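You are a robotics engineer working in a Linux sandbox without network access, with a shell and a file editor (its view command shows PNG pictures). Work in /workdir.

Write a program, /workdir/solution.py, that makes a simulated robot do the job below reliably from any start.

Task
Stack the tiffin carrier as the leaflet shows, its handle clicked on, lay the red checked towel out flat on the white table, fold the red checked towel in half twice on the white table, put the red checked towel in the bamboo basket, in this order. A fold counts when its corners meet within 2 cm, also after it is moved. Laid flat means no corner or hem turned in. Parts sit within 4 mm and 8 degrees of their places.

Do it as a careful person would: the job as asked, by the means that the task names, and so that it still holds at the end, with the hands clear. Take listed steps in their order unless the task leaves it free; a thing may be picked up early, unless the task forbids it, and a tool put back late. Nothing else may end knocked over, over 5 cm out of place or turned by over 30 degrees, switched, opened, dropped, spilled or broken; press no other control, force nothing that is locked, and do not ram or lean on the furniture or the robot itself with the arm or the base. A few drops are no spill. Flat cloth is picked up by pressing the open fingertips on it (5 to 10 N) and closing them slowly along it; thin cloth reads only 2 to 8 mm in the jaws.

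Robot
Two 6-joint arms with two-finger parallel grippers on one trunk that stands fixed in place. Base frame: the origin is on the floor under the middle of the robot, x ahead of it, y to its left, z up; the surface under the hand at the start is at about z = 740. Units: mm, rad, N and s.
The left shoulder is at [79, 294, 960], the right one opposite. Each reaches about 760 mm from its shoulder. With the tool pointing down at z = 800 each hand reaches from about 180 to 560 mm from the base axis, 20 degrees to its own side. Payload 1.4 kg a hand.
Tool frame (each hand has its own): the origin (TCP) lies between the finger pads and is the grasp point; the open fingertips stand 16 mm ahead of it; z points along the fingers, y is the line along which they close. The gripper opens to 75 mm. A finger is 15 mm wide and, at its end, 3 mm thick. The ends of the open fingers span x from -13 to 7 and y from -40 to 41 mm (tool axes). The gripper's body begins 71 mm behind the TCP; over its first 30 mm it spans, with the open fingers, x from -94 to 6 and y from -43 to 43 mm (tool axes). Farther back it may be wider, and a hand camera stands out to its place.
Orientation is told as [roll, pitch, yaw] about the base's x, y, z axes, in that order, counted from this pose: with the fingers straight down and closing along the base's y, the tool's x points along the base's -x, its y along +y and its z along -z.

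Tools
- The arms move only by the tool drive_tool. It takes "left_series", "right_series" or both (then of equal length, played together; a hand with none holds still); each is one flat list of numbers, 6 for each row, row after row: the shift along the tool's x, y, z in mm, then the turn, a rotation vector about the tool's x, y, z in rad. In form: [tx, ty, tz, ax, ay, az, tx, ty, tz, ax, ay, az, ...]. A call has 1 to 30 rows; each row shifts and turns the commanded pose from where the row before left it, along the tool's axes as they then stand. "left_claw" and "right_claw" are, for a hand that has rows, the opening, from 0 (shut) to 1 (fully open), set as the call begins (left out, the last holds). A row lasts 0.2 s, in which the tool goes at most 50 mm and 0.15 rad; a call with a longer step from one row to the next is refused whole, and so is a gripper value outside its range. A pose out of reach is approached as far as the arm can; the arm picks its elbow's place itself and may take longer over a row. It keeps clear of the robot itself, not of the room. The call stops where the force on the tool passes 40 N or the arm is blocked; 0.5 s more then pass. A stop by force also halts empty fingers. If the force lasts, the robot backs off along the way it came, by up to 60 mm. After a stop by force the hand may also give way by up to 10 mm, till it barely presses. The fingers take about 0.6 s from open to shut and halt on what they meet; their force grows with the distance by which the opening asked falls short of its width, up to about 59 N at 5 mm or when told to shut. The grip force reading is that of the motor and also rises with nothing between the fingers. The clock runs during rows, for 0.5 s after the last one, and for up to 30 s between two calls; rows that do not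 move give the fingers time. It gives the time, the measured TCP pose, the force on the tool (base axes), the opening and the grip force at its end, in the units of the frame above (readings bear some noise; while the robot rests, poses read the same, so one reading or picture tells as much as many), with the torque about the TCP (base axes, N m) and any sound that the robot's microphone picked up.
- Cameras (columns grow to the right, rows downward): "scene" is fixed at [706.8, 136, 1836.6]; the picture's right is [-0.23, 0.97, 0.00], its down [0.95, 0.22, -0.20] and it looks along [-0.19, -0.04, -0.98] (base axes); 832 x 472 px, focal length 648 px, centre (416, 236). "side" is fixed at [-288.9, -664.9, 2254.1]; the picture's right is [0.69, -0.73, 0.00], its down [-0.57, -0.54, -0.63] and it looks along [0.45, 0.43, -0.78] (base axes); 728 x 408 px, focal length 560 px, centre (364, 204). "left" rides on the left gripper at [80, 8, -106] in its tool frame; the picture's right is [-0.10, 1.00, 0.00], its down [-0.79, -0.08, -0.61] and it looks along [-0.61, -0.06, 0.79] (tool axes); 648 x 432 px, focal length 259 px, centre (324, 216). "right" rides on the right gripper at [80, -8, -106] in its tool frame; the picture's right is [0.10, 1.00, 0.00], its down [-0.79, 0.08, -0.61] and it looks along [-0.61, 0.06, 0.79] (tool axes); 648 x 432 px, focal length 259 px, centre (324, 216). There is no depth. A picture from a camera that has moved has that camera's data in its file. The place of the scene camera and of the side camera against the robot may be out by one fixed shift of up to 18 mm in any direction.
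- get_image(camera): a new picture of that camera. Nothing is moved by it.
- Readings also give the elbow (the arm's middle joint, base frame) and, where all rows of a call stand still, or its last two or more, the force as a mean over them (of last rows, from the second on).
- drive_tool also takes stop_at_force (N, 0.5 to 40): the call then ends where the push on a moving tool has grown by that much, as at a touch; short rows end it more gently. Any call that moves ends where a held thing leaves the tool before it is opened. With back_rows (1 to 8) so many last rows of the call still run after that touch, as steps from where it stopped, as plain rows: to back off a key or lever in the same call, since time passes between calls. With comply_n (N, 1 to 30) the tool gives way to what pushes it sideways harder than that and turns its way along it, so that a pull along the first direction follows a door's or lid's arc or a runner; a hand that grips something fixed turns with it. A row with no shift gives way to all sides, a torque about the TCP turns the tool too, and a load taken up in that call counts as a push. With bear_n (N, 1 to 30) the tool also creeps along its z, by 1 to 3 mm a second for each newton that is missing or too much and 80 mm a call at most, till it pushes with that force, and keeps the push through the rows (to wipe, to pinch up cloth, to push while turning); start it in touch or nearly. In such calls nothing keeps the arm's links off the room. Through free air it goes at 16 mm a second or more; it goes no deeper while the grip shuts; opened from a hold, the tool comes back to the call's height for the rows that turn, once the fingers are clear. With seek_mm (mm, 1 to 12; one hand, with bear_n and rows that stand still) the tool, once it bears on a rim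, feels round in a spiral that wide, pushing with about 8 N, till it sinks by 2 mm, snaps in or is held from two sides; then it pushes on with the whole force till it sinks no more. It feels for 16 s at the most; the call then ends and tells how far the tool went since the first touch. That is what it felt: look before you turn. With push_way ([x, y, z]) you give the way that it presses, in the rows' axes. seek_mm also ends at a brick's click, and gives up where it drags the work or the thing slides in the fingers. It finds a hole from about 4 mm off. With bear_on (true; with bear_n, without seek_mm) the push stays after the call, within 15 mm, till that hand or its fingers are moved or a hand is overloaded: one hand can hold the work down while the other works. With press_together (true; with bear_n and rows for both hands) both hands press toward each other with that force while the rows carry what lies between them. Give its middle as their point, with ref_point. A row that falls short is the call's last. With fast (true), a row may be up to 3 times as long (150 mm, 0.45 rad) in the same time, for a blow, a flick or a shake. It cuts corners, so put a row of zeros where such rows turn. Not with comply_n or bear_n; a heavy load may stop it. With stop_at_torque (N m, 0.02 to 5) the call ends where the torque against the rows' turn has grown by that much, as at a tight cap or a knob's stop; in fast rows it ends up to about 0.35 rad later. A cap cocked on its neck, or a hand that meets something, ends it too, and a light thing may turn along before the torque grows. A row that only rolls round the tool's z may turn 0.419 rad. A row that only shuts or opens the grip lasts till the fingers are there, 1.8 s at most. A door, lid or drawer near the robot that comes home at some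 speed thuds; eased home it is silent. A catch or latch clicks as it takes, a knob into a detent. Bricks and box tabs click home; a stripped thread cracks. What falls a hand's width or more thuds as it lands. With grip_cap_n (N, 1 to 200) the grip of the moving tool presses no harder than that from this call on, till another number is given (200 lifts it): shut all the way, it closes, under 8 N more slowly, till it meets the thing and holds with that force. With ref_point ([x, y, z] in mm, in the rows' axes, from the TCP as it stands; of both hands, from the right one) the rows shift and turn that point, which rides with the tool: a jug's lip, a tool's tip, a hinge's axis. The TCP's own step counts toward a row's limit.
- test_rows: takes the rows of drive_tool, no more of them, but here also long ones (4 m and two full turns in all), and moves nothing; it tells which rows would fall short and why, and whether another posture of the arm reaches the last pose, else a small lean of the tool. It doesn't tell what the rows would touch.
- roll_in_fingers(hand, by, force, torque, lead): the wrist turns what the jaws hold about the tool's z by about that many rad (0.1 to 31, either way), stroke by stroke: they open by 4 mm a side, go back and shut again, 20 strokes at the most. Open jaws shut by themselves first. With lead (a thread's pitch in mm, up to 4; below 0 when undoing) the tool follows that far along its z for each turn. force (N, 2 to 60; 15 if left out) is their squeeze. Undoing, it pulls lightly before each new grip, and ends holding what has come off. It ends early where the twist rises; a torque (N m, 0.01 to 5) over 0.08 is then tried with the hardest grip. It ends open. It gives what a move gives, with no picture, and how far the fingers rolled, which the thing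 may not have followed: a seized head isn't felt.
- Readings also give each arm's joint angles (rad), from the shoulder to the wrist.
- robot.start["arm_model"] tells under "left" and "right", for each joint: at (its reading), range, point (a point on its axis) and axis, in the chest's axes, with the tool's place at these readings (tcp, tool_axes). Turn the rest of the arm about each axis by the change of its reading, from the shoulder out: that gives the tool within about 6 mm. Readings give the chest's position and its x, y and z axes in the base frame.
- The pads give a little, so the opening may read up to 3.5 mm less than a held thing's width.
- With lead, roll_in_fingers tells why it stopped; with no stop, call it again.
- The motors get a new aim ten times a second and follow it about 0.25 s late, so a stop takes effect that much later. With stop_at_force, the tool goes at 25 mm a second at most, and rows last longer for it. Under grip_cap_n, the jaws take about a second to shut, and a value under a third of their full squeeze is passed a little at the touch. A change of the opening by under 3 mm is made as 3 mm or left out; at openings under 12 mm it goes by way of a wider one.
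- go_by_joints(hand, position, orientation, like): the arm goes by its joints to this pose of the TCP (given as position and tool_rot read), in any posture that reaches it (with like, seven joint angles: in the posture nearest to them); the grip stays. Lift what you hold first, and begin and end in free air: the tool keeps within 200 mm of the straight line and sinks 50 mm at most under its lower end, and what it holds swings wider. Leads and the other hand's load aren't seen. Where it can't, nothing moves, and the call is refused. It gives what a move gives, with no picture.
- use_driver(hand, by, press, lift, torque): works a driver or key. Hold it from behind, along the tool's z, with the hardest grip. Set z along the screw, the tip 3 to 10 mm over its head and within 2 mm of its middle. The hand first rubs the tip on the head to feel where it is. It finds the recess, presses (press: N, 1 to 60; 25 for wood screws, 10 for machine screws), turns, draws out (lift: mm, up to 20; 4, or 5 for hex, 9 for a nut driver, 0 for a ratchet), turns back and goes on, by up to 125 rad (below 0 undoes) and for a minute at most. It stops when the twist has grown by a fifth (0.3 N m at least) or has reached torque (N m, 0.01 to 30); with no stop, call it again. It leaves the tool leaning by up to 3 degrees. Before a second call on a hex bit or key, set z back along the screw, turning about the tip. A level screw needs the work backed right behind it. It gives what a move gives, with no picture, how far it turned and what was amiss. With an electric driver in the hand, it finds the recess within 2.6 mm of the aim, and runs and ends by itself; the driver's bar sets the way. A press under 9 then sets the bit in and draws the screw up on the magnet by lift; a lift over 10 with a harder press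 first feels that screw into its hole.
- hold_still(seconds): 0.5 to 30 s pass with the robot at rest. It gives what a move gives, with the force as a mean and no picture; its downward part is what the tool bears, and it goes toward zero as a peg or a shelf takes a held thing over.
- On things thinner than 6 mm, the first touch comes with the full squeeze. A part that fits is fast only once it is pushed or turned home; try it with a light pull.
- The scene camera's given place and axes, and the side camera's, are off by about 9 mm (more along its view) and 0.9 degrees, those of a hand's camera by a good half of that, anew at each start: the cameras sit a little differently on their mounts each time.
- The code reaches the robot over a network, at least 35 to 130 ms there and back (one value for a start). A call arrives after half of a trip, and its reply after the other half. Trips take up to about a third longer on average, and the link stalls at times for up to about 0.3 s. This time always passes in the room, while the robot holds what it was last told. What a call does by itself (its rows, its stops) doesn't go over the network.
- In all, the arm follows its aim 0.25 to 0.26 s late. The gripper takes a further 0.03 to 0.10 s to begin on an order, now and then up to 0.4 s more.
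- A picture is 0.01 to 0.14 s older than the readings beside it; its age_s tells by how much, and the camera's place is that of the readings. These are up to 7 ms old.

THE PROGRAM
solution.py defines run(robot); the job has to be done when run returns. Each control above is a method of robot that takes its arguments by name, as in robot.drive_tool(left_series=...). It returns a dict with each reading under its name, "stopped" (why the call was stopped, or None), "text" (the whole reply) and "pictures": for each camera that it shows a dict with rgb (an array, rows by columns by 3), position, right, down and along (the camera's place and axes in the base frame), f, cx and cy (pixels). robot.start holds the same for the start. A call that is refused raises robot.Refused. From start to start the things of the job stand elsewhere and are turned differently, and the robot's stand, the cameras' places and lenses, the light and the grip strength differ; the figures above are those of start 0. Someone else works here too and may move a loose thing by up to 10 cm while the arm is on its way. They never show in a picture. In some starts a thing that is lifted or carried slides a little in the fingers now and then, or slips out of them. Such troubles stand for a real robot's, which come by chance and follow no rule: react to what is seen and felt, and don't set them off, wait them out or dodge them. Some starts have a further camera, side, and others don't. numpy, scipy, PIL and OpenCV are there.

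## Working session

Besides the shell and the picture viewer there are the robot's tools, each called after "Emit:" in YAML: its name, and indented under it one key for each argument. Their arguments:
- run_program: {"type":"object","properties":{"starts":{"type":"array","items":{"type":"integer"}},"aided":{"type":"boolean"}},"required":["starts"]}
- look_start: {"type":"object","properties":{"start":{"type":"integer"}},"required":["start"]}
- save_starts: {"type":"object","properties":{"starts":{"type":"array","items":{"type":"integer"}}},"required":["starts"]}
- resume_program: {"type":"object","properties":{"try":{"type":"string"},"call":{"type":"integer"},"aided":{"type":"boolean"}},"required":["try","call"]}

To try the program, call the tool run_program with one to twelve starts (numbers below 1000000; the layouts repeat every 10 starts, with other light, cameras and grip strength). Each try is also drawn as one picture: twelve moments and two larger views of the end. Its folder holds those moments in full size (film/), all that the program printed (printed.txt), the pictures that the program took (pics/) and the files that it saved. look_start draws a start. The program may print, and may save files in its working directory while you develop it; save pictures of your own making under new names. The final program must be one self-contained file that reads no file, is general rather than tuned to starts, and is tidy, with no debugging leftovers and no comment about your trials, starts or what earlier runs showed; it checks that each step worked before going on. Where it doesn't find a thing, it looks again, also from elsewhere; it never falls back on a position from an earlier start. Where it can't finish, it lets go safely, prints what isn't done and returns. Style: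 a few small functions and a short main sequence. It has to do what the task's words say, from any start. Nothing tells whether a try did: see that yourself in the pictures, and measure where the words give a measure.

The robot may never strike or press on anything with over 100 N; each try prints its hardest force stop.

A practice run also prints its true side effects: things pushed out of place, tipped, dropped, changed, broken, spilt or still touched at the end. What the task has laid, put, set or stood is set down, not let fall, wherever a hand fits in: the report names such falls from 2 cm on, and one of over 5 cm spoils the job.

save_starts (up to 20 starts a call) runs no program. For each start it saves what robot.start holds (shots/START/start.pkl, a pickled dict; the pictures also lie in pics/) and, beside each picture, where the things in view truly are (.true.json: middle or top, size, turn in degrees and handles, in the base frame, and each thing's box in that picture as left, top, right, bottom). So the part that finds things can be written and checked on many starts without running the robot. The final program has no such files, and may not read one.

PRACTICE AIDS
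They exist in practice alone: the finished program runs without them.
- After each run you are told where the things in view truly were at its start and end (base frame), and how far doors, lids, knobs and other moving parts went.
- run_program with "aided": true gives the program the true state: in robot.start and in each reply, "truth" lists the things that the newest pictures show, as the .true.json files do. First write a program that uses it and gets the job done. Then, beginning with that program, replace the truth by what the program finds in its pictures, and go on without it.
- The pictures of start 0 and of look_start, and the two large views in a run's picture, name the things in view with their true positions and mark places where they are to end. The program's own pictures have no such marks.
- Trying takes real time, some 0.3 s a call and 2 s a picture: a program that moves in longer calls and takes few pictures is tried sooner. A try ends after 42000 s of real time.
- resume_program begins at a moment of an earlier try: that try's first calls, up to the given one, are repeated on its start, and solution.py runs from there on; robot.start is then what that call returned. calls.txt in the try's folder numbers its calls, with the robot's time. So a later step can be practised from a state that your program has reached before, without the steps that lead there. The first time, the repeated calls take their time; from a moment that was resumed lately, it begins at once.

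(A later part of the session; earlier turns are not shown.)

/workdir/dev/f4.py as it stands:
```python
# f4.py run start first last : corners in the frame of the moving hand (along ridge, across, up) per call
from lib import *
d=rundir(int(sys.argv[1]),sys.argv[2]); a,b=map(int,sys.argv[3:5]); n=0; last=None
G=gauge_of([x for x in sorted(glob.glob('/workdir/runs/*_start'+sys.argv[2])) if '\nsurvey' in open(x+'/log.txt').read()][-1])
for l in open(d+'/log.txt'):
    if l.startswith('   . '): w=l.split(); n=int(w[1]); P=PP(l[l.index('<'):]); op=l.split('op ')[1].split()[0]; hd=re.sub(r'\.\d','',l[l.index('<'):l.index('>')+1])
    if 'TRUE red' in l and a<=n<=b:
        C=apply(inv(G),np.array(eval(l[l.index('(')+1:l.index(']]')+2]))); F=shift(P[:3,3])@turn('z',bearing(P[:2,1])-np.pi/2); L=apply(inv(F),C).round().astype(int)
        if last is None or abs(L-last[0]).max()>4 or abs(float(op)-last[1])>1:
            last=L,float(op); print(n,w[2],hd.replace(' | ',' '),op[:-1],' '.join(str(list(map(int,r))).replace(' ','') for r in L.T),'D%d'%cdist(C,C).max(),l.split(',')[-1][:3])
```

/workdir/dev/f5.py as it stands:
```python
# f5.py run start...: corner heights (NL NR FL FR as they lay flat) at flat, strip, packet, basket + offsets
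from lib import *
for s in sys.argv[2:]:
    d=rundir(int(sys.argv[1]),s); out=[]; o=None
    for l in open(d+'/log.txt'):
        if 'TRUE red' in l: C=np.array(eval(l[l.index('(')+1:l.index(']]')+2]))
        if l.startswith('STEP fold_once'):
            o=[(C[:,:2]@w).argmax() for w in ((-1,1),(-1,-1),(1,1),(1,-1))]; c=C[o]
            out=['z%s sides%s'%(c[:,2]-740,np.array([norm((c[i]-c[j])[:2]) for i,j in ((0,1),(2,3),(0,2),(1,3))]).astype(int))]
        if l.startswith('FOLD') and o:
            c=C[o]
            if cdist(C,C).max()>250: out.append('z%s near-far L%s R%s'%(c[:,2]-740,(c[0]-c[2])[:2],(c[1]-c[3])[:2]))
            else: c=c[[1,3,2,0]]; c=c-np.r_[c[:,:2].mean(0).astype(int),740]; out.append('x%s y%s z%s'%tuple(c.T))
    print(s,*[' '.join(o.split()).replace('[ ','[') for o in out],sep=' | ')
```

View /workdir/my/a.png

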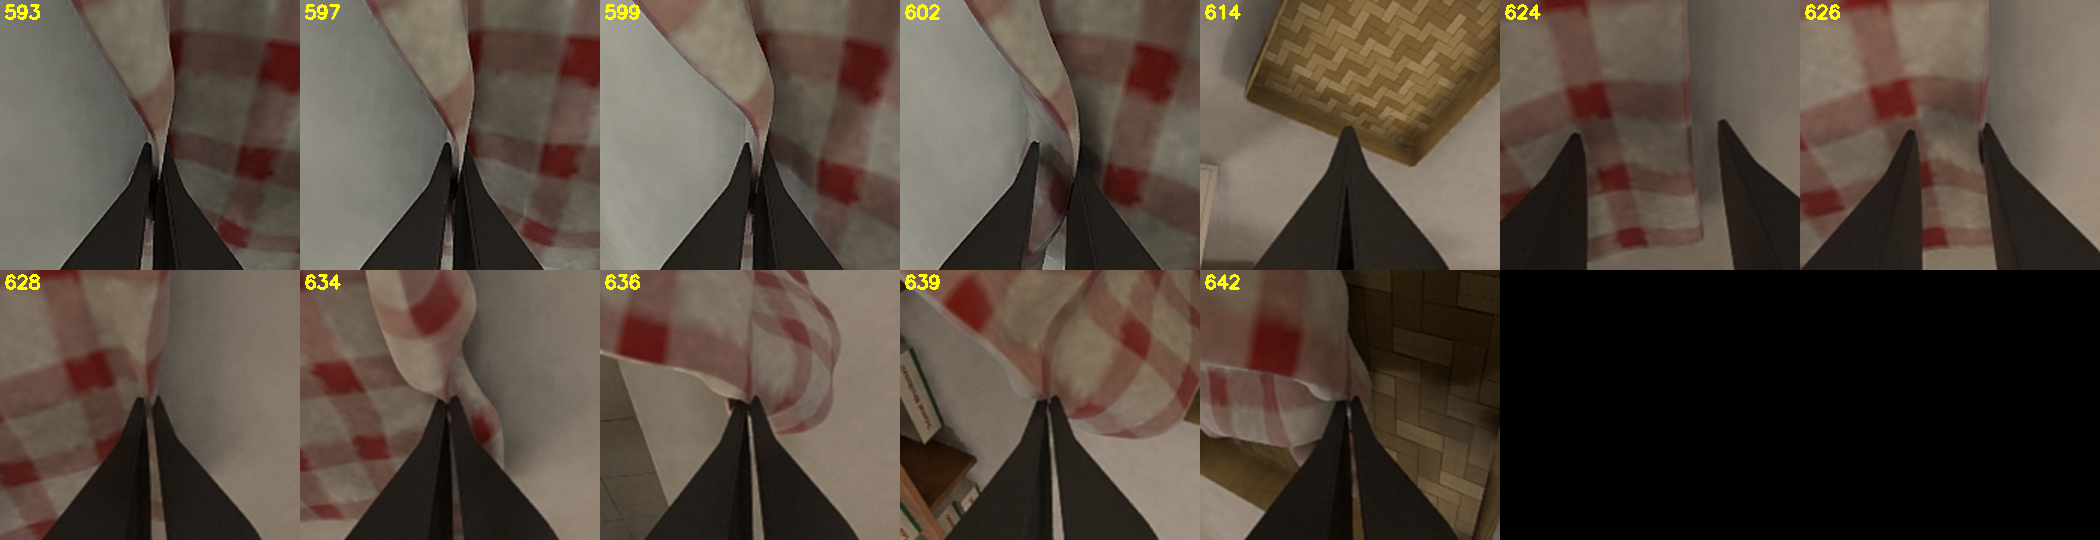

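```bash
cd /workdir/dev && python3 f5.py 42 61 62 63 65 66 67 68 69 71 | cut -d'|' -f2- | cut -c1-170; grep -n grip_cap ../src/*.py | cut -c1-160; python3 f4.py 42 61 757 775;  python3 f4.py 42 62 722 735; python3 f4.py 42 62 745 770
```

```text
 z[1 1 1 5] sides[335 337 334 337] | z[3 2 1 1] near-far L[-4 -1] R[-2 3] | x[6 -4 -4 3] y[-1 2 2 -4] z[1 3 5 7] | x[43 -77 -48 83] y[50 -22 -12 -14] z[5 10 5 5]
 z[11 1 1 6] sides[335 337 331 336] | z[11 4 3 1] near-far L[-3 -3] R[0 1] | x[5 -4 -3 4] y[1 2 -1 -4] z[1 2 5 17] | x[-10 -3 2 13] y[6 4 1 -9] z[17 13 6 5]
 z[6 5 1 1] sides[330 336 337 324] | z[9 12 3 7] near-far L[-7 -2] R[-2 2] | x[7 0 -4 -3] y[0 -2 0 -1] z[1 2 10 14]
 z[3 4 2 1] sides[334 335 335 332] | z[4 6 1 1] near-far L[-6 2] R[-3 1] | x[13 3 -7 -7] y[-9 1 4 4] z[1 3 1 8] | x[-12 3 1 9] y[12 0 1 -10] z[21 13 11 5]
 z[1 1 9 1] sides[337 333 336 337] | z[3 2 1 1] near-far L[-5 0] R[-1 1]
 z[13 1 1 3] sides[335 333 332 336] | z[15 1 1 1] near-far L[3 -2] R[-5 2] | x[10 -3 -6 2] y[-2 5 -1 -2] z[1 2 4 18] | x[5 2 1 -6] y[1 7 5 -11] z[8 6 5 5]
 z[9 1 5 4] sides[336 330 333 337] | z[10 2 1 1] near-far L[-4 0] R[-2 2] | x[6 -1 -3 -2] y[-1 1 -2 0] z[1 2 4 14] | x[-10 -1 1 11] y[6 3 2 -10] z[8 6 5 5]
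 z[13 1 1 1] sides[327 336 324 337] | z[15 3 1 1] near-far L[0 -16] R[-2 -4] | x[21 12 -23 -8] y[-2 -1 -2 4] z[1 2 1 16] | x[5 0 -4 1] y[-13 -11 19 8] z[12 12 10 5]
 z[1 17 1 1] sides[329 334 332 333] | z[2 17 1 1] near-far L[-5 3] R[4 7] | x[7 3 -5 -4] y[0 -1 1 -1] z[1 3 3 4] | x[1 10 4 -15] y[8 4 2 -12] z[21 6 5 5]
758 r <435 -47 932 y-1 p-17 r0> 3.4 [-37,-40,-41,-34] [0,-8,7,9] [-172,-162,-162,-170] D19 956
760 r <262 -0 931 y89 p-17 r-0> 3.4 [-35,-40,-41,-34] [7,-4,12,15] [-170,-162,-160,-169] D21 953
761 r <489 3 758 y90 p-17 r0> 3.4 [-63,-66,-69,-63] [152,142,148,153] [-15,-17,-11,-13] D12 782
763 r <490 4 757 y90 p-17 r-0> 20.4 [-63,-66,-69,-63] [154,144,150,154] [-14,-16,-10,-12] D11 771
764 r <490 5 864 y91 p-18 r-2> 20.4 [-62,-66,-69,-62] [155,145,148,155] [-121,-123,-117,-119] D11 758
723 r <261 -2 928 y89 p-16 r0> 3.2 [-44,-41,-54,-45] [6,-3,22,7] [-167,-158,-155,-166] D27 951
724 r <482 11 758 y90 p-17 r-0> 3.2 [-68,-69,-74,-71] [148,138,141,146] [-17,-18,-2,-14] D17 785
726 r <483 11 758 y91 p-17 r-0> 20.0 [-67,-68,-73,-70] [150,140,143,148] [-16,-17,-1,-13] D17 774
727 r <482 10 861 y91 p-18 r-1> 20.0 [-65,-66,-71,-68] [148,139,140,147] [-119,-120,-104,-116] D18 762
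745 l <495 19 740 y-91 p-17 r-0> 52.0 [82,83,88,85] [-158,-149,-150,-157] [2,1,16,5] D17 762
747 l <492 20 740 y-91 p-16 r-1> 3.2 [82,82,86,85] [-154,-144,-145,-152] [1,0,16,4] D17 764
750 l <428 23 954 y-92 p-16 r2> 3.2 [67,71,78,69] [-7,13,-22,-12] [-159,-156,-147,-159] D36 973
752 l <464 481 964 y8 p-17 r-0> 3.2 [62,66,78,65] [20,39,10,15] [-162,-156,-150,-161] D32 979
753 l <355 571 964 y8 p-17 r-0> 3.2 [70,73,86,71] [5,24,-12,-1] [-161,-156,-148,-160] D39 980
756 l <492 418 760 y8 p-18 r1> 3.2 [85,78,99,89] [145,150,130,142] [-7,-3,-16,-15] D31 781
758 l <490 417 758 y8 p-17 r1> 20.0 [87,80,101,91] [146,152,131,143] [-6,-1,-14,-13] D32 774
759 l <487 415 861 y9 p-17 r0> 20.0 [91,84,105,95] [147,150,132,144] [-109,-105,-117,-116] D29 763
```

```bash
cd /workdir/dev && grep "^   \. \(58[3-9]\|59[0-8]\) " ../runs/050_start65/log.txt | cut -c1-110; grep "^   \. \(59[4-9]\|60[01]\) " ../runs/049_start65/log.txt | cut -c1-110
```

```text
   . 583 r t825 n20 <429.2 25.5 760.6 | y91.0 p-6.4 r-0.0> F [-3.9,-3.1,1.4] op 3.20
   . 584 r t826 n2 <435.2 25.6 750.2 | y91.1 p-6.3 r-11.9> F [1.0,2.7,4.6] op 3.20
   . 585 r t827 n1 <433.9 26.9 749.4 | y91.2 p-5.9 r-12.4> F [-0.6,1.3,5.4] op 3.20
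   . 586 r t828 n1 <433.1 26.7 748.9 | y91.4 p-5.9 r-12.5> F [-2.5,-1.9,4.2] op 3.20
   . 587 r t829 n1 <432.5 27.3 748.7 | y91.3 p-6.0 r-12.4> F [-0.9,-0.9,4.8] op 3.20
   . 588 r t830 n1 <431.6 28.0 748.4 | y91.4 p-5.9 r-12.4> F [-3.1,-4.0,5.6] op 3.20
   . 589 r t830 n1 <431.8 27.8 748.3 | y91.3 p-5.9 r-12.2> F [-1.2,-1.7,4.6] op 3.20
   . 590 r t831 n1 <431.7 27.8 747.9 | y91.3 p-5.9 r-12.2> F [-3.9,-3.2,6.3] op 3.20
   . 591 r t832 n1 <431.9 28.1 747.7 | y91.3 p-6.1 r-12.4> F [1.6,1.4,7.0] op 3.20
   . 592 r t833 n1 <431.4 28.1 747.7 | y91.3 p-6.1 r-12.2> F [0.2,1.6,7.3] op 3.20
   . 594 r t834 n3 <438.6 25.7 748.0 | y91.1 p-4.9 r-9.3> F [-3.3,-1.5,8.3] op 3.20
   . 595 r t835 n1 <451.6 24.1 747.6 | y91.0 p-5.2 r-10.6> F [-6.1,-3.5,9.6] op 3.20
   . 596 r t836 n1 <453.5 24.9 747.1 | y91.1 p-5.4 r-11.0> F [-3.8,-0.9,9.2] op 3.20
   . 598 r t838 n4 <476.8 24.3 743.5 | y92.7 p-5.0 r-37.6> F [0.2,3.8,4.5] op 3.20
   . 594 r t835 n3 <474.2 28.8 755.2 | y92.8 p-5.3 r-31.8> F [1.3,0.6,3.0] op 3.00
   . 595 r t836 n1 <473.6 28.2 754.7 | y93.1 p-5.4 r-32.0> F [1.0,1.2,1.7] op 3.00
   . 596 r t837 n1 <474.2 28.0 754.3 | y93.2 p-5.4 r-32.3> F [-0.8,-0.7,2.5] op 3.20
   . 597 r t837 n1 <474.0 26.6 754.3 | y93.1 p-5.1 r-32.3> F [-1.0,-0.9,2.4] op 3.00
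   . 598 r t838 n1 <473.6 26.9 754.3 | y93.1 p-5.1 r-32.1> F [-0.1,0.3,2.1] op 3.00
   . 599 r t839 n1 <473.9 26.8 753.9 | y92.9 p-4.8 r-31.8> F [-0.9,-1.5,2.5] op 3.20
   . 600 r t840 n1 <474.2 27.4 753.6 | y93.0 p-5.0 r-32.0> F [2.9,2.3,1.8] op 3.20
   . 601 r t841 n1 <474.6 27.3 752.6 | y93.1 p-5.1 r-32.1> F [0.2,0.0,3.3] op 3.20
```

```bash
cd /workdir; ls; wc -l src/*; cat src/80_towel*
```

```text
dev
my
pics
runs
shots
solution.py
src
start0
   92 src/10_geometry.py
  110 src/20_model.py
  248 src/30_view.py
  183 src/40_arm.py
  306 src/50_parts.py
  390 src/60_tiffin.py
  295 src/70_cloth.py
  354 src/80_towel.py
   71 src/90_main.py
 2049 total
# ---------------------------------------------------------------- laying the towel flat

TRUE_CORNER = 0.5       # the least quality of a corner that is trusted


def find_towel(scene):
    """Search the free part of the table with the right hand's camera."""
    park(scene.rig.left)
    for depth, aside in ((170, -60), (170, -300), (330, -150), (20, -150), (300, 120)):
        try:
            return see_towel(scene, scene.rig.right, scene.spot(depth, aside))
        except Trouble:
            continue
    raise Trouble("the towel is not in sight")


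def trail(scene, arm):
    """Let the towel hang from one hand and lay it out behind the hand; its lowest corner comes to lie in the open."""
    way = ((0, 420), (150, 420), (-250, 25), (-330, 12)) if arm is scene.rig.right else ((0, 420), (-170, 400), (110, 15))
    stations = [{arm: carrying(arm, scene.spot(140, aside), height, -0.4 * arm.side)} for aside, height in way]
    carry(scene, [lifted(scene, 400 if fingertips(arm)[1] > scene.frame[1, 3] - 150 else 200), *stations[:2]], still=2)
    carry(scene, stations[2:])


def spread(scene, yaw):
    """Lift the towel with both hands, part them until it holds them back, and lay it on the table."""
    def part(by):
        carry(scene, [{arm: shift(0, arm.side * by / 2, 0) @ arm.pose for arm in scene.rig.arms}], pace=8)
        return by

    carry(scene, [lifted(scene, 100), abreast(scene, max(span(scene), 215), yaw, 150, 350)], still=2)
    asked = span(scene)
    while asked < min(span(scene) + 35, 480):
        asked += part(24)
    taut = max(span(scene) - 10, 210)
    note('span', taut)
    part(taut - asked)
    station = functools.partial(abreast, scene, taut, yaw, slant=np.interp(taut, (320, 360), (0, 0.22)))
    lay_over_edge(scene, station, min(345, 690 - taut), np.clip(taut + 50, 315, 335), 10)


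def can_take(scene, arm, spot, other, along_hem=True):
    """Whether a hand can pinch at a spot while the other hand is at another place."""
    reaches = np.linspace(arm.base[:2], spot.place, 30), np.linspace(scene.rig.other(arm).base[:2], other, 30)
    return cdist(*reaches).min() > 215 and pinching(scene, arm, spot, other - spot.place if along_hem else None, PINCH + 5) is not None


def first_holds(outline):
    """Where to begin with a crumpled towel: on the hems that leave a true corner, as far as they lie straight, or at any corner."""
    for corner in outline.corners():
        index = outline.index(corner.place)
        for steps in (55, -55, 45, -45, 35, -35) if corner.quality > TRUE_CORNER else ():
            leg = outline.stretch(*sorted((index, index + steps + 14 * np.sign(steps))))
            normal = left_of(unit(leg[-1] - leg[0]))
            if np.ptp(leg @ normal) < 9:
                yield Spot(outline.stretch(index + steps, index + steps + 1)[0], normal[None], 0.0)
        yield corner


def corners_near(scene, arm, place):
    corners = see_towel(scene, arm, place, looks=1).corners()
    if not corners:
        raise Trouble("no corner of the towel is in sight")
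    return corners


def unfold(scene, outline):
    """Find two neighbouring corners of the crumpled towel and spread it by them.

    Held anywhere, the towel hangs with a corner lowest, and held by its hem, with a far one. Held by that hem
    and that corner, it hangs with a neighbour of that corner lowest.
    """
    left, right = scene.rig.arms
    spot = next((spot for spot in first_holds(outline) if pinching(scene, right, spot, width=PINCH + 5) is not None), None)
    if spot is None:
        raise Trouble("the towel is out of reach")
    for _ in range(3):
        pinch(scene, right, spot)
        trail(scene, right)
        held = fingertips(right)
        spot = max(corners_near(scene, left, scene.spot(140, 20)), key=lambda spot: norm(spot.place - held))
        if norm(spot.place - held) > 290 and can_take(scene, left, spot, held, along_hem=False):
            break
        let_lie(scene, [right])
        park(left)
    else:
        return
    pinch(scene, left, spot)
    spread(scene, 0.9)
    let_lie(scene, [right])
    held = fingertips(left)
    spot = min(corners_near(scene, right, scene.spot(100, -70)), key=lambda spot: spot.place[0] - 30 * spot.quality)
    if 235 < norm(spot.place - held) < 370 and can_take(scene, right, spot, held):
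        pinch(scene, right, spot, held - spot.place)
        spread(scene, 1.1)


def hem_ends(scene, outline):
    """The best two ends of a long straight hem that the hands can take, the left one first; None if there are none."""
    pairs = []
    for start, end in itertools.permutations(outline.corners(), 2):
        first, last = outline.index(start.place), outline.index(end.place)
        hem, way = outline.stretch(first, first + (last - first) % len(outline.points) + 1), end.place - start.place
        if max(start.quality, end.quality) > TRUE_CORNER and 245 < norm(way) < 380 and abs((hem - start.place) @ left_of(unit(way))).max() < 28:
            pairs.append((start.quality + end.quality - 0.3 * unit(way)[1], (start, end) if way[1] < 0 else (end, start)))
    return next((pair for _, pair in sorted(pairs, key=lambda item: -item[0])
                 if all(can_take(scene, arm, spot, other.place) for arm, spot, other in zip(scene.rig.arms, pair, pair[::-1]))), None)


def take_hem(scene, ends):
    pinch(scene, scene.rig.right, ends[1], ends[0].place - ends[1].place)
    pinch(scene, scene.rig.left, ends[0], ends[1].place - ends[0].place)


def smooth_out(scene, box):
    """Take the last creases out of the open towel.

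    It is lifted by its near hem, set down far out and drawn in until that hem hangs over the table's edge. Then it
    is slid back onto the table by its far corners.
    """
    arms = scene.rig.arms
    take_hem(scene, box.corners[:2])
    station, hang = functools.partial(abreast, scene, span(scene), 1.4), span(scene) - 22
    carry(scene, [lifted(scene, 80), station(150, hang + 40), station(350, hang + 25)], still=2)
    carry(scene, [station(270, hang - 45), station(90, 110), station(-30, 30)], pace=18)
    let_lie(scene, arms)
    starts = [spot.place + 16 * spot.normals.sum(0) for spot in closer_corners(scene, find_towel(scene).box().corners[2:])]
    apart = norm(starts[0] - starts[1]) + 6
    drag(scene, starts, [scene.spot(apart + 34, aside) for aside in (140, 140 - apart)])


def closer_corners(scene, corners):
    """Corners that lie left and right in turn, each as the hand on its side sees it from nearby."""
    for arm, spot in zip(itertools.cycle(scene.rig.arms), corners):
        park(scene.rig.other(arm))
        yield look_closer(scene, arm, spot)


def is_square(box, within):
    note('box', box.middle, box.sizes, box.stray, [spot.quality for spot in box.corners])
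    return box.sizes.min() > 240 and np.ptp(box.sizes) < within and box.stray < within


def lies_flat(scene):
    """Whether the towel is a clean square with its four corners in the open; each is ironed and looked at from nearby."""
    scene.towel = box = find_towel(scene).box()
    keep_state(scene)  # DEBUG
    if not is_square(box, 14):
        return False
    for arm in scene.rig.arms:
        park(scene.rig.other(arm))
        for spot in box.corners[arm is scene.rig.right::2]:
            iron(scene, arm, look_closer(scene, arm, spot))
            if look_closer(scene, arm, spot).quality == 0:
                return False
    return True


def lay_flat(scene):
    """Work on the towel until it lies flat before the robot."""
    by_hem = False
    for _ in range(9):
        outline = find_towel(scene)
        keep_state(scene)  # DEBUG
        box, ends = outline.box(), hem_ends(scene, outline)
        if by_hem and is_square(box, 70) and min(spot.quality for spot in box.corners[:2]) > TRUE_CORNER:
            smooth_out(scene, box)
            if lies_flat(scene):
                return
            by_hem = False
            continue
        by_hem = ends is not None
        if by_hem:
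            take_hem(scene, ends)
            spread(scene, 1.3)
        else:
            unfold(scene, outline)
        if scene.holding:
            let_lie(scene, scene.holding)
    raise Trouble("the towel does not lie flat")


# ---------------------------------------------------------------- folding the towel

RIDGE_LEAN = 0.35       # how far a hand leans along the ridge that it holds, to reach the middle of the table
RIDGE_SLOPE = 0.25      # how steeply a ridge rises toward the end at which it was begun


def check_fold(scene, arm, place, sizes, height):
    """Look whether the folded towel is a clean rectangle of the sizes that it has when its corners meet."""
    box = see_towel(scene, arm, place, height=height).box()
    note('FOLD', box.middle, box.sizes, sizes, box.stray, [spot.quality for spot in box.corners])
    scene.towel = box
    keep_state(scene)  # DEBUG
    if (box.sizes - sizes).max() > 25 or (sizes - box.sizes).max() > 30 or box.stray > 30:
        raise Trouble("the towel's corners do not meet")


def fold_once(scene):
    """Lift the towel by the middles of its side hems, so that it hangs in half, and lay it down."""
    left, right = scene.rig.arms
    flat = scene.towel
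    for arm, corners in ((right, flat.corners[1::2]), (left, flat.corners[::2])):
        near, far = (look_closer(scene, arm, spot).place for spot in corners)
        note('hem', near, far, norm(far - near), flat.sizes[0])
        inward = -arm.side * left_of(unit(far - near))
        pinch(scene, arm, Spot((near + far) / 2 - 1.5 * unit(far - near), inward[None], 0.0), inward)
    station = functools.partial(abreast, scene, span(scene), 1.3)
    carry(scene, [lifted(scene, 60), station(170, flat.sizes[0] / 2 + 23)])
    lay_over_edge(scene, station, flat.sizes[0] / 2 + 23, flat.sizes[0] / 2 + 13, 8)
    let_lie(scene, scene.rig.arms)
    park(left)
    check_fold(scene, right, scene.spot(115, 0), flat.sizes / [2, 1], 4)


def raise_ridge(scene, arm, strip):
    """Raise a ridge across the middle of the strip, and hold it at its own middle.

    Only next to the crease does the lower layer come up too, so the ridge is begun there.
    """
    def at(ahead, height):
        return touching(strip.middle + [ahead, 2] @ strip.axes, height, bearing(strip.axes[0]), RIDGE_LEAN)

    places = np.linspace(strip.sizes[0] / 2 - 16, 0, 4)
    gather(scene, arm, at(places[0], 5), 62, 9.5, thickness=2.6)
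    for here, there, height in zip(places, places[1:], (14, 14, 18)):
        arm.move(at(here, 36), pace=10)
        arm.grip(26, 1)
        arm.move(at(there, height), pace=10, within=2.5)
        arm.grip(0, 1)
        note('walk', arm.opening, arm.look().n)


def leave_lip(scene, arm, lean):
    """Draw the layers even, and let go of the crease with its edge bent up, so that it can be taken again by both its faces."""
    start = fingertips(arm)
    for ahead, roll, within in ((0, -0.2, 3), (25, -0.2, 3), (35, -0.6, None)):
        arm.move(touching(start + [ahead, 0], 6, np.pi / 2, lean, roll), pace=8, within=within)
        arm.look()  # DEBUG
    arm.grip(13, 1)
    arm.move(arm.pose @ shift(0, 0, -35), pace=10)
    arm.look()  # DEBUG
    let_lie(scene, [arm])


def fold_again(scene):
    """Lift the strip by a ridge across its middle, so that it hangs in half, and lay it down between the two arms."""
    left, right = scene.rig.arms
    strip, lean = scene.towel, RIDGE_LEAN - RIDGE_SLOPE
    hang, aside = strip.sizes[1] / 2 + 21, 18 - scene.spot(0, 0)[1]
    station = functools.partial(dangling, scene, right, lean)
    raise_ridge(scene, right, strip)
    carry(scene, [station(strip.middle, hang, bearing(strip.axes[0]))], pace=15, still=1)
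    right.look()  # DEBUG
    lay_over_edge(scene, lambda depth, height: station(scene.spot(depth, aside), height, np.pi / 2), hang, hang - 55, 10)
    leave_lip(scene, right, lean)
    park(right)
    check_fold(scene, left, scene.spot(110, aside), strip.sizes / [1, 2], 8)


# ---------------------------------------------------------------- the basket

BASKET_SIZE, BASKET_HEIGHT = 225.0, 35.0
BASKET_LEAN = 0.2       # how far the hand leans along the crease on the way to the basket


def basket_in(scene, view, near, within):
    """The basket's pose, or None: a square of tan with the bare table around it."""
    points = grid(np.arange(100, 860, 2.0), np.arange(150, 900, 2.0), TABLE + BASKET_HEIGHT)
    possible = (apply(inv(scene.edge), points)[..., 0] > 80) & (norm(points[..., :2] - near, axis=-1) < within)
    red, green, blue = np.moveaxis(np.log(view.sample(view.rgb, points) + 0.05), -1, 0)
    towel = cv2.dilate((view.sample(redness(view), points) > 0.25).astype(np.uint8), disk(25))
    tan = np.where((green - blue > 0.16) & (red > green), 1, -1) * view.sees(points) * (towel == 0)
    x, y = 2.0 * np.mgrid[-90:91, -90:91]
    found = []
    for yaw in np.arange(-np.pi / 4, np.pi / 4, 0.02):
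        beyond = np.maximum(abs(x * np.cos(yaw) + y * np.sin(yaw)), abs(y * np.cos(yaw) - x * np.sin(yaw))) - BASKET_SIZE / 2
        border = -np.sign(beyond) * (abs(beyond) < 12)
        _, score, _, (column, row) = cv2.minMaxLoc(cv2.filter2D(tan.astype(np.float32), -1, border / abs(border).sum()) * possible)
        found.append((score, standing(points[row, column], yaw)))
    score, pose = max(found, key=lambda item: item[0])
    note('basket', score, pose)
    return pose if score > 0.3 else None


def find_basket(scene):
    for place in ((450, 550), (330, 650), (600, 450)):
        basket = basket_in(scene, look_at(scene, scene.rig.left, np.array(place), 420), place, 350)
        if basket is not None:
            return basket
    raise Trouble("the basket is not in sight")


def take_by_crease(scene, arm):
    """Catch the folded towel by the lip of its crease, stand it up, grip deeper and lift it."""
    for _ in range(3):
        packet = see_towel(scene, arm, scene.towel.middle, distance=400, height=8).box()
        place, yaw = packet.middle + (packet.sizes[0] / 2 - 16) * packet.axes[0], bearing(-packet.axes[1])
        poses = (touching(place, 9, yaw, lean, roll) for roll in (0.22, 0.15, 0.08) for lean in np.arange(BASKET_LEAN, 0.61, 0.05))
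        pose = next(filter(arm.comfortable, poses), None)
        if pose is None:
            raise Trouble("the folded towel is out of reach")
        straddle(scene, arm, pose, 50)
        arm.look()  # DEBUG
        arm.grip(24, 1)
        arm.look()  # DEBUG
        arm.grip(0, 1)
        note('took', arm.opening, arm.look().n)
        if arm.opening > 1:
            stations = [dangling(scene, arm, BASKET_LEAN, place - back * packet.axes[0], height, yaw)
                        for back, height in ((14, 28), (16, 14), (25, 70), (55, 135), (70, 225))]
            arm.move(stations[0][arm], pace=8, within=3)
            arm.grip(13, 1)
            arm.move(stations[1][arm], pace=8, within=3)
            arm.grip(0, 1)
            note('took', arm.opening, arm.look().n)
            carry(scene, stations[2:], pace=15)
            arm.look()  # DEBUG
            return
        let_lie(scene, [arm])
    raise Trouble("the fingers do not catch the folded towel")


def way_in(scene, arm, basket):
    """Stations that bring the hanging towel beyond the basket's far wall, or else its left one, and draw it in."""
    way = (0, 0, 225), (130, 60, 220), (150, 0, 205), (150, 0, 140), (80, 0, 120), (20, 0, 70), (-35, 0, 20), (-70, 0, 13)
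    for wall, yaw in bearing(basket[:2, 0]) + np.array([(0, np.pi / 2), (np.pi / 2, 0)]):
        with contextlib.suppress(Trouble):
            stations = [dangling(scene, arm, BASKET_LEAN, basket[:2, 3] + out * heading(wall) - back * heading(yaw), height, yaw,
                                 0.54 * np.sign(wall - yaw) * (out != 0)) for out, back, height in way]
            if is_free(arm, arm.through([station[arm] for station in stations[4:]], 15), scene.obstacles()):
                return stations
    raise Trouble("the basket is out of reach")


def put_in_basket(scene):
    """Carry the folded towel round the far side of the carrier, and lay it in the basket."""
    arm, basket = scene.rig.left, find_basket(scene)
    take_by_crease(scene, arm)
    way = (scene.frame, (135, -80), -1.4), (scene.frame, (135, 80), -1.4), (basket, (-30, 0), 0)
    passing = [dangling(scene, arm, BASKET_LEAN, pose[:2, 3] + offset, 225, yaw) for pose, offset, yaw in way]
    carry(scene, passing + way_in(scene, arm, basket)[:2], still=1)
    seen = basket_in(scene, arm.look(), basket[:2, 3], 115)
    basket = basket if seen is None else seen
    stations = way_in(scene, arm, basket)
    carry(scene, stations[2:3], pace=20, still=4)
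    carry(scene, stations[3:], pace=15)
    arm.look()  # DEBUG
    let_lie(scene, [arm])
    check_fold(scene, arm, basket[:2, 3], scene.towel.sizes, 12)
    if norm(scene.towel.middle - basket[:2, 3]) > 40:
        raise Trouble("the towel does not lie in the basket")
```

```bash
cd /workdir; cat src/70_cloth* ; cat src/90_main*
```

```text
# ---------------------------------------------------------------- seeing the towel

CELL = 1.5      # the size of a cell in maps of the table

# A place on the towel's outline, the inward normals of the one or two hems there, and how surely it is a flat corner.
Spot = collections.namedtuple("Spot", "place normals quality")

# A rectangle with its axes (ahead, to the left), how far the outline strays from it, and the outline's
# corners: near left, near right, far left, far right.
Box = collections.namedtuple("Box", "middle axes sizes stray corners")


def heading(angle):
    return np.array([np.cos(angle), np.sin(angle)])


def left_of(vector):
    return vector @ np.array([[0, 1], [-1, 0]])


def redness(view):
    """How red each pixel is; wood and bamboo do not count."""
    red, green, blue = np.moveaxis(np.log(cv2.GaussianBlur(view.rgb, (0, 0), 0.9) + 0.05), -1, 0)
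    return red - green - 1.5 * np.maximum(green - blue - 0.1, 0)


def table_map(views, layer, points):
    """A layer of several pictures laid out over the table, each cell from the nearest camera that sees it."""
    weights = np.array([view.sees(points) / norm(points - view.eye, axis=-1) for view in views])
    values = np.array([view.sample(layer(view), points) for view in views])
    seen = weights.max(0) > 0
    return np.take_along_axis(values, weights.argmax(0)[None], 0)[0] * seen, seen


class Outline:
    """The towel's outline on the table as some views show it; its points run anticlockwise, 2 mm apart."""

    def __init__(self, views, edge, height=2.0):
        self.origin = np.array([180.0, np.clip(views[0].eye[1], -100, 300) - 500])
        cells = grid(np.arange(0, 620, CELL), np.arange(0, 1000, CELL), TABLE + height) + np.r_[self.origin, 0]
        red, seen = table_map(views, redness, cells)
        self.red = cv2.morphologyEx(np.maximum(red, 0), cv2.MORPH_TOPHAT, disk(35))
        over_floor = apply(inv(edge), cells)[..., 0] < 3
        _, labels = cv2.connectedComponents((self.red > np.where(over_floor, 0.11, 0.05)).astype(np.uint8))
        mask = np.isin(labels, labels[cv2.erode(self.red, disk(5)) > 0.14]).astype(np.uint8)
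        contours = cv2.findContours(cv2.morphologyEx(mask, cv2.MORPH_CLOSE, disk(31)), cv2.RETR_EXTERNAL, cv2.CHAIN_APPROX_NONE)[0]
        if max(map(cv2.contourArea, contours), default=0) < 1000:
            raise Trouble("the towel is not in sight")
        points = gaussian_filter1d(max(contours, key=cv2.contourArea)[:, 0, ::-1] * CELL + self.origin, 1, axis=0, mode="wrap")
        lengths = np.cumsum(norm(points - np.roll(points, 1, 0), axis=1))
        self.points = points[np.searchsorted(lengths, np.arange(0, lengths[-1], 2))]
        self.cut_off = self.at(cv2.erode(seen.astype(np.float32), disk(25)), self.points) < 0.5

    def at(self, layer, places):
        return map_coordinates(layer, np.moveaxis((places - self.origin) / CELL, -1, 0), order=1)

    def stretch(self, first, last):
        return self.points[np.arange(first, last) % len(self.points)]

    def corner(self, index):
        """The corner that the outline makes at a point. A true one is square, has a red hem on both legs, and checks in line with them."""
        legs = self.stretch(index - 22, index - 2), self.stretch(index + 3, index + 23)
        normals = np.array([left_of(unit(leg[10:].mean(0) - leg[:10].mean(0))) for leg in legs])
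        inward = bearing(normals.sum(0))
        square = np.array([heading(inward - np.pi / 4), heading(inward + np.pi / 4)])
        if abs(normals[0] @ normals[1]) > 0.4:
            return Spot(self.points[index], square, 0.0)
        place = np.linalg.solve(normals, [leg.mean(0) @ normal + 1 for leg, normal in zip(legs, normals)])
        hem = min(np.percentile(np.max([self.at(self.red, leg + d * normal) for d in (0, 1.5, 3)], 0), 15) for leg, normal in zip(legs, normals))
        checks = np.sqrt(self.at(self.red, place + grid(np.arange(4, 46, 2), np.arange(4, 46, 2), 0)[..., :2] @ inv(normals).T) + 0.1)
        stray = checks - checks.mean(0) - checks.mean(1)[:, None] + checks.mean()
        return Spot(place, square, min(hem / 0.05, 1) * max(1 - 2 * stray.var() / checks.var(), 0.05))

    def corners(self):
        """All sharp places of the outline, the best first."""
        before, after = (unit(np.roll(self.points, by, 0) - self.points) for by in (18, -18))
        sharpness = np.where((left_of(after) * before).sum(1) > 0, (before * after).sum(1), -1)
        peaks = (sharpness == maximum_filter1d(sharpness, 31, mode="wrap")) & (sharpness > -0.6) & ~self.cut_off
        return sorted(map(self.corner, np.flatnonzero(peaks)), key=lambda spot: -spot.quality)

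    def index(self, place):
        return norm(self.points - place, axis=1).argmin()

    def box(self):
        """The rectangle that the outline runs along."""
        ways = bearing((np.roll(self.points, -8, 0) - np.roll(self.points, 8, 0)).T)
        yaw = np.angle(np.exp(4j * ways).sum()) / 4
        axes = np.array([heading(yaw), left_of(heading(yaw))])
        local, sides = self.points @ axes.T, np.round((ways - yaw) / (np.pi / 2)) % 4
        low, high = np.array([[np.median(local[sides == side, axis]) for axis, side in enumerate(pair)] for pair in ((3, 0), (1, 2))])
        middle, sizes = (low + high) / 2, high - low
        corners = [self.corner((local @ way).argmax()) for way in ((-1, 1), (-1, -1), (1, 1), (1, -1))]
        return Box(middle @ axes, axes, sizes, abs((abs(local - middle) - sizes / 2).max(1)).max(), corners)


def look_at(scene, arm, place, distance=340):
    """A view from above that has a place in the middle of what the fingers leave free."""
    sight = shift(-arm.mount[:3, 3] - distance * np.array([-0.27, 0, 0.96]))
    poses = [arm.leaning(np.r_[place, TABLE], lean) @ sight for lean in np.arange(-0.25, 0.9, 0.05)]
    travel(arm, next(filter(arm.comfortable, poses), poses[-1]), scene.around(arm), claw=0)
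    return arm.look()


def see_towel(scene, arm, place, looks=6, distance=340, height=2.0):
    """Look down at a place, and then wherever the towel goes on beyond what has been seen."""
    views = []
    for _ in range(looks):
        views.append(look_at(scene, arm, place, distance))
        outline = Outline(views, scene.edge, height)
        unseen = outline.points[outline.cut_off]
        if not len(unseen):
            break
        place = unseen[norm(unseen - unseen.mean(0), axis=1).argmin()]
    note('towel' if distance > 300 else 'close', ','.join(str(view.n) for view in views), *[(spot.place, spot.quality) for spot in outline.corners()])
    return outline


# ---------------------------------------------------------------- handling cloth

PINCH = 46.0        # how far apart the fingertips are put on the cloth


def fingertips(arm):
    return apply(arm.pose, TIP)[:2]


def touching(place, height, yaw, lean, roll=0.0):
    """The pose with the fingertips at a height over the table, closing across the direction `yaw`."""
    return standing(place, yaw, TABLE + height) @ turn("x", roll) @ turn("y", -lean) @ DOWN @ shift(-TIP)


def pinching(scene, arm, spot, ridge=None, width=PINCH):
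    """The best pose with both open fingertips on the cloth at a spot, or None. The camera looks along the ridge that they will raise."""
    away, obstacles = bearing(spot.place - arm.base[:2]), scene.obstacles()
    wanted = wrapped(bearing(left_of(spot.normals.sum(0))) + arm.side, np.pi) - arm.side if ridge is None else bearing(ridge)
    options = itertools.product(np.arange(-2.4, 2.41, 0.1), np.arange(0, 0.81, 0.08))
    for off, lean in sorted(options, key=lambda option: abs(option[0]) + option[1] / 3):
        across = left_of(heading(wanted + off))
        place = spot.place + ((width - 6) / 4 + width / 2 * np.maximum(abs(spot.normals @ across), 0.3)) @ spot.normals
        pose = touching(place, 3, wanted + off, lean)
        if (abs(wanted + off - away) < 2 and scene.depth(place) > width / 2 * abs(across[0]) + 4
                and arm.comfortable(pose) and arm.clearance(pose, obstacles) > 12):
            return pose
    return None


def look_closer(scene, arm, spot):
    """The spot as the hand's own camera sees it from nearby."""
    outline = see_towel(scene, arm, spot.place + 15 * spot.normals.sum(0), looks=1, distance=240)
    for corner in outline.corners():
        if len(spot.normals) == 2 and corner.quality > 0.3 and norm(corner.place - spot.place) < 40:
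            return corner
    place = outline.points[outline.index(spot.place - 20 * spot.normals.sum(0) * (len(spot.normals) - 1))]
    if norm(place - spot.place) > 45:
        raise Trouble("the towel is not where it was")
    return Spot(place, spot.normals, 0.0)


def straddle(scene, arm, pose, width):
    """Come down to a pose with the fingers open, to take hold of the cloth between them."""
    travel(arm, arm.eased(raised(pose, 47)), scene.around(arm), claw=width)
    arm.move(raised(pose, 11), pace=20, within=4)
    arm.move(pose, pace=5, within=2)
    scene.holding.append(arm)


def gather(scene, arm, pose, width, force=7.5, thickness=0.0):
    """Press the open fingertips on the cloth just under a pose and close them along it.

    If they catch less than `thickness`, they stroke the cloth flat again and close from farther apart.
    """
    straddle(scene, arm, pose, width)
    step = arm.winding(arm.angles, force / 4)
    arm.rig.play({arm: [step] * 4})
    arm.look()  # DEBUG
    arm.grip(0, 3 if thickness else 1)
    if arm.opening < thickness:
        note('walk', arm.opening, arm.look().n)
        arm.grip(width + 10, 1)
        arm.look()  # DEBUG
        arm.grip(0, 1)
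    arm.rig.play({arm: [-step] * 4})
    note('gather', arm.name, pose, width, arm.opening, arm.look().n)


def pinch(scene, arm, spot, ridge=None):
    """Take hold of the towel at a spot of its outline."""
    for width in PINCH + np.array([0, 5, 11, 18]):
        spot = look_closer(scene, arm, spot)
        pose = pinching(scene, arm, spot, ridge, width)
        if pose is None:
            raise Trouble(f"the towel is out of the {arm.name} hand's reach")
        gather(scene, arm, pose, width)
        if arm.opening > 0.6:
            return
        let_lie(scene, [arm])
    raise Trouble("the fingers do not catch the towel")


def carrying(arm, place, height, yaw=0.0):
    """A pose with the fingertips at a height over a place."""
    return arm.easy(np.r_[place, TABLE + height], np.clip(yaw - bearing(place - arm.base[:2]), -1.8, 1.8)) @ shift(-TIP)


def dangling(scene, arm, lean, place, height, yaw, best_roll=0.0):
    """A station at which a held ridge stays level: the hand leans as it did when it gripped, and only rolls about the ridge."""
    for roll in sorted(np.arange(-0.9, 0.91, 0.06), key=lambda roll: abs(roll - best_roll)):
        pose = touching(place, height, yaw, lean, roll)
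        if arm.comfortable(pose) and arm.clearance(pose, scene.obstacles()) > 12:
            return {arm: pose}
    raise Trouble(f"a place is out of the {arm.name} hand's reach")


def lifted(scene, height):
    return {arm: carrying(arm, fingertips(arm), height, arm.angles[[0, 5]].sum()) for arm in scene.holding}


def span(scene):
    return norm(np.subtract(*map(fingertips, scene.rig.arms)))


def abreast(scene, apart, yaw, depth, height, slant=0.0):
    """Both hands side by side at a depth on the table; the left one stays back by the part `slant` of that depth."""
    back = slant * max(depth, 0)
    across = np.sqrt(apart ** 2 - back ** 2)
    aside = min(across / 2, 140)
    places = scene.spot(depth - back, aside), scene.spot(depth, aside - across)
    return {arm: carrying(arm, place, height, -arm.side * (yaw if apart > 275 else 0.5)) for arm, place in zip(scene.rig.arms, places)}


def carry(scene, stations, pace=25.0, still=0):
    """Lead the hands that hold the towel, in step, through stations that each give a pose for every hand."""
    paths = {arm: [arm.pose] for arm in stations[0]}
    for station in stations:
        count = max(len(arm.line(paths[arm][-1], pose, pace)) for arm, pose in station.items())
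        for arm, pose in station.items():
            paths[arm] += map(arm.eased, arm.line(paths[arm][-1], pose, pace, count))
    for arm, path in paths.items():
        if not is_free(arm, path[1:], scene.obstacles(), 2):
            raise Trouble(f"the {arm.name} hand finds no free way")
    scene.rig.drive({arm: path[1:] for arm, path in paths.items()}, still=still)
    if any(arm.opening < 0.4 for arm in scene.holding):
        raise Trouble("the towel has slipped out")
    if any(norm((arm.pose - path[-1])[:3, 3]) > 45 for arm, path in paths.items()):
        raise Trouble("a hand has not got to its place")


def lay_over_edge(scene, station, hang, depth, height):
    """Lower the hanging towel before the table's near edge and draw it onto the table; the edge combs it straight.

    `station` gives the hands' poses for a depth on the table and a height.
    """
    before = max(-60, 186 - scene.edge[0, 3])
    carry(scene, [station(before, hang)], still=4)
    way = (before, hang / 2), (0.2 * depth, 0.3 * hang), (depth - 55, height + 14), (depth, height)
    carry(scene, [station(*place) for place in way], pace=12 + hang / 40)


def let_lie(scene, arms):
    """Open the hands and lift them well clear of the cloth."""
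    scene.rig.drive({arm: [] for arm in arms}, 20, 1)
    scene.holding = [arm for arm in scene.holding if arm not in arms]
    paths = {arm: [arm.pose] for arm in arms}
    for arm, path in paths.items():
        for _ in range(2):
            path += arm.line(path[-1], arm.eased(raised(path[-1], 55 * (path[-1][2, 3] < TABLE + 150))), count=3)
    scene.rig.drive({arm: path[1:] for arm, path in paths.items()})


def drag(scene, starts, ends):
    """Press the shut fingers of both hands on the cloth and slide it along the table."""
    def station(places, height):
        return {arm: carrying(arm, place, height, -1.3 * arm.side) for arm, place in zip(scene.rig.arms, places)}

    for arm in scene.rig.arms:
        travel(arm, station(starts, 50)[arm], scene.around(arm), claw=0)
        arm.move(station(starts, 8)[arm], pace=15, within=3)
    carry(scene, [station(starts, -7), station(ends, -7)], pace=10)
    carry(scene, [station(ends, 60)], pace=15)


def iron(scene, arm, corner):
    """Flatten a corner's tip if it stands up: the shut fingers pass outward just over the cloth, and press on the tip."""
    def at(inside, height):
        return carrying(arm, corner.place + inside * corner.normals.sum(0), height, -1.3 * arm.side)

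    travel(arm, at(36, 45), scene.around(arm), claw=0)
    for inside, height in ((26, 9), (15, 7), (4, 6)):
        arm.move(at(inside, height), pace=12, within=2)
        arm.look()  # DEBUG
    arm.move(at(4, -8), pace=7)
    arm.look()  # DEBUG
    arm.move(at(0, 60), pace=20)


# ---------------------------------------------------------------- the job

def let_go(scene, arm):
    """Put back what the hand holds, open it and lift it clear."""
    part = arm.held
    try:
        if part and arm.opening > 0.8 and (arm.pose @ inv(arm.hold))[2, 3] > part.pose[2, 3] + 5:
            if in_frame(scene, arm.pose @ inv(arm.hold)):
                lift_off_rods(arm)
            travel(arm, raised(part.pose, 60) @ arm.hold, scene.obstacles(part))
            set_down(arm, part.pose)
    except Trouble:
        lowest = apply(arm.pose @ inv(arm.hold), part.body)[:, 2].min()
        arm.move(raised(arm.pose, TABLE - lowest), pace=10, stop_at_force=16)
    if arm.held or arm.opening < 10:
        release(arm, np.zeros(3))
    rise(arm, 240)


def put_towel_down(scene):
    """Open the hands that hold the towel; if it hangs from them, the last one lays it on the table first."""
    holding = [arm for arm in scene.rig.arms if arm in scene.holding and arm.opening > 0.4]
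    last = holding[-1:] if any(arm.pose[2, 3] > TABLE + 60 for arm in holding) else []
    for arm in set(scene.holding) - set(last):
        let_lie(scene, [arm])
        park(arm)
    for arm in last:
        try:
            trail(scene, arm)
        except Trouble:
            travel(arm, carrying(arm, scene.spot(250, 0), 40), scene.around(arm))
        let_lie(scene, [arm])


def persist(scene, steps, reset, tries):
    """Do some steps in their order; after a mishap, let go and begin them again."""
    for remaining in reversed(range(tries)):
        try:
            for step in steps:
                note('STEP', step.__name__)
                step(scene)
                scene.done.add(step)
            return
        except (Trouble, scene.rig.robot.Refused) as trouble:
            note('TROUBLE', trouble, [f.name for f in _tb.extract_tb(trouble.__traceback__)][1:])
            scene.done -= set(steps)
            put_towel_down(scene)
            for arm in scene.rig.arms:
                let_go(scene, arm)
            if not remaining:
                raise
            reset(scene)


JOB = {stack_carrier: "stacking the tiffin carrier", lay_flat: "laying the towel flat", fold_once: "the first fold",
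       fold_again: "the second fold", put_in_basket: "putting the towel in the basket"}


def run(robot):
    scene = Scene(Rig(robot))
    try:
        survey(scene)
        persist(scene, [stack_carrier], survey, tries=6)
        keep_state(scene)  # DEBUG
        persist(scene, [lay_flat, fold_once, fold_again, put_in_basket], lambda scene: None, tries=1)
        for arm in scene.rig.arms:
            park(arm)
    except (Trouble, robot.Refused) as trouble:
        print(f"Stopped: {trouble}. Not done:", ", ".join(name for step, name in JOB.items() if step not in scene.done))
```

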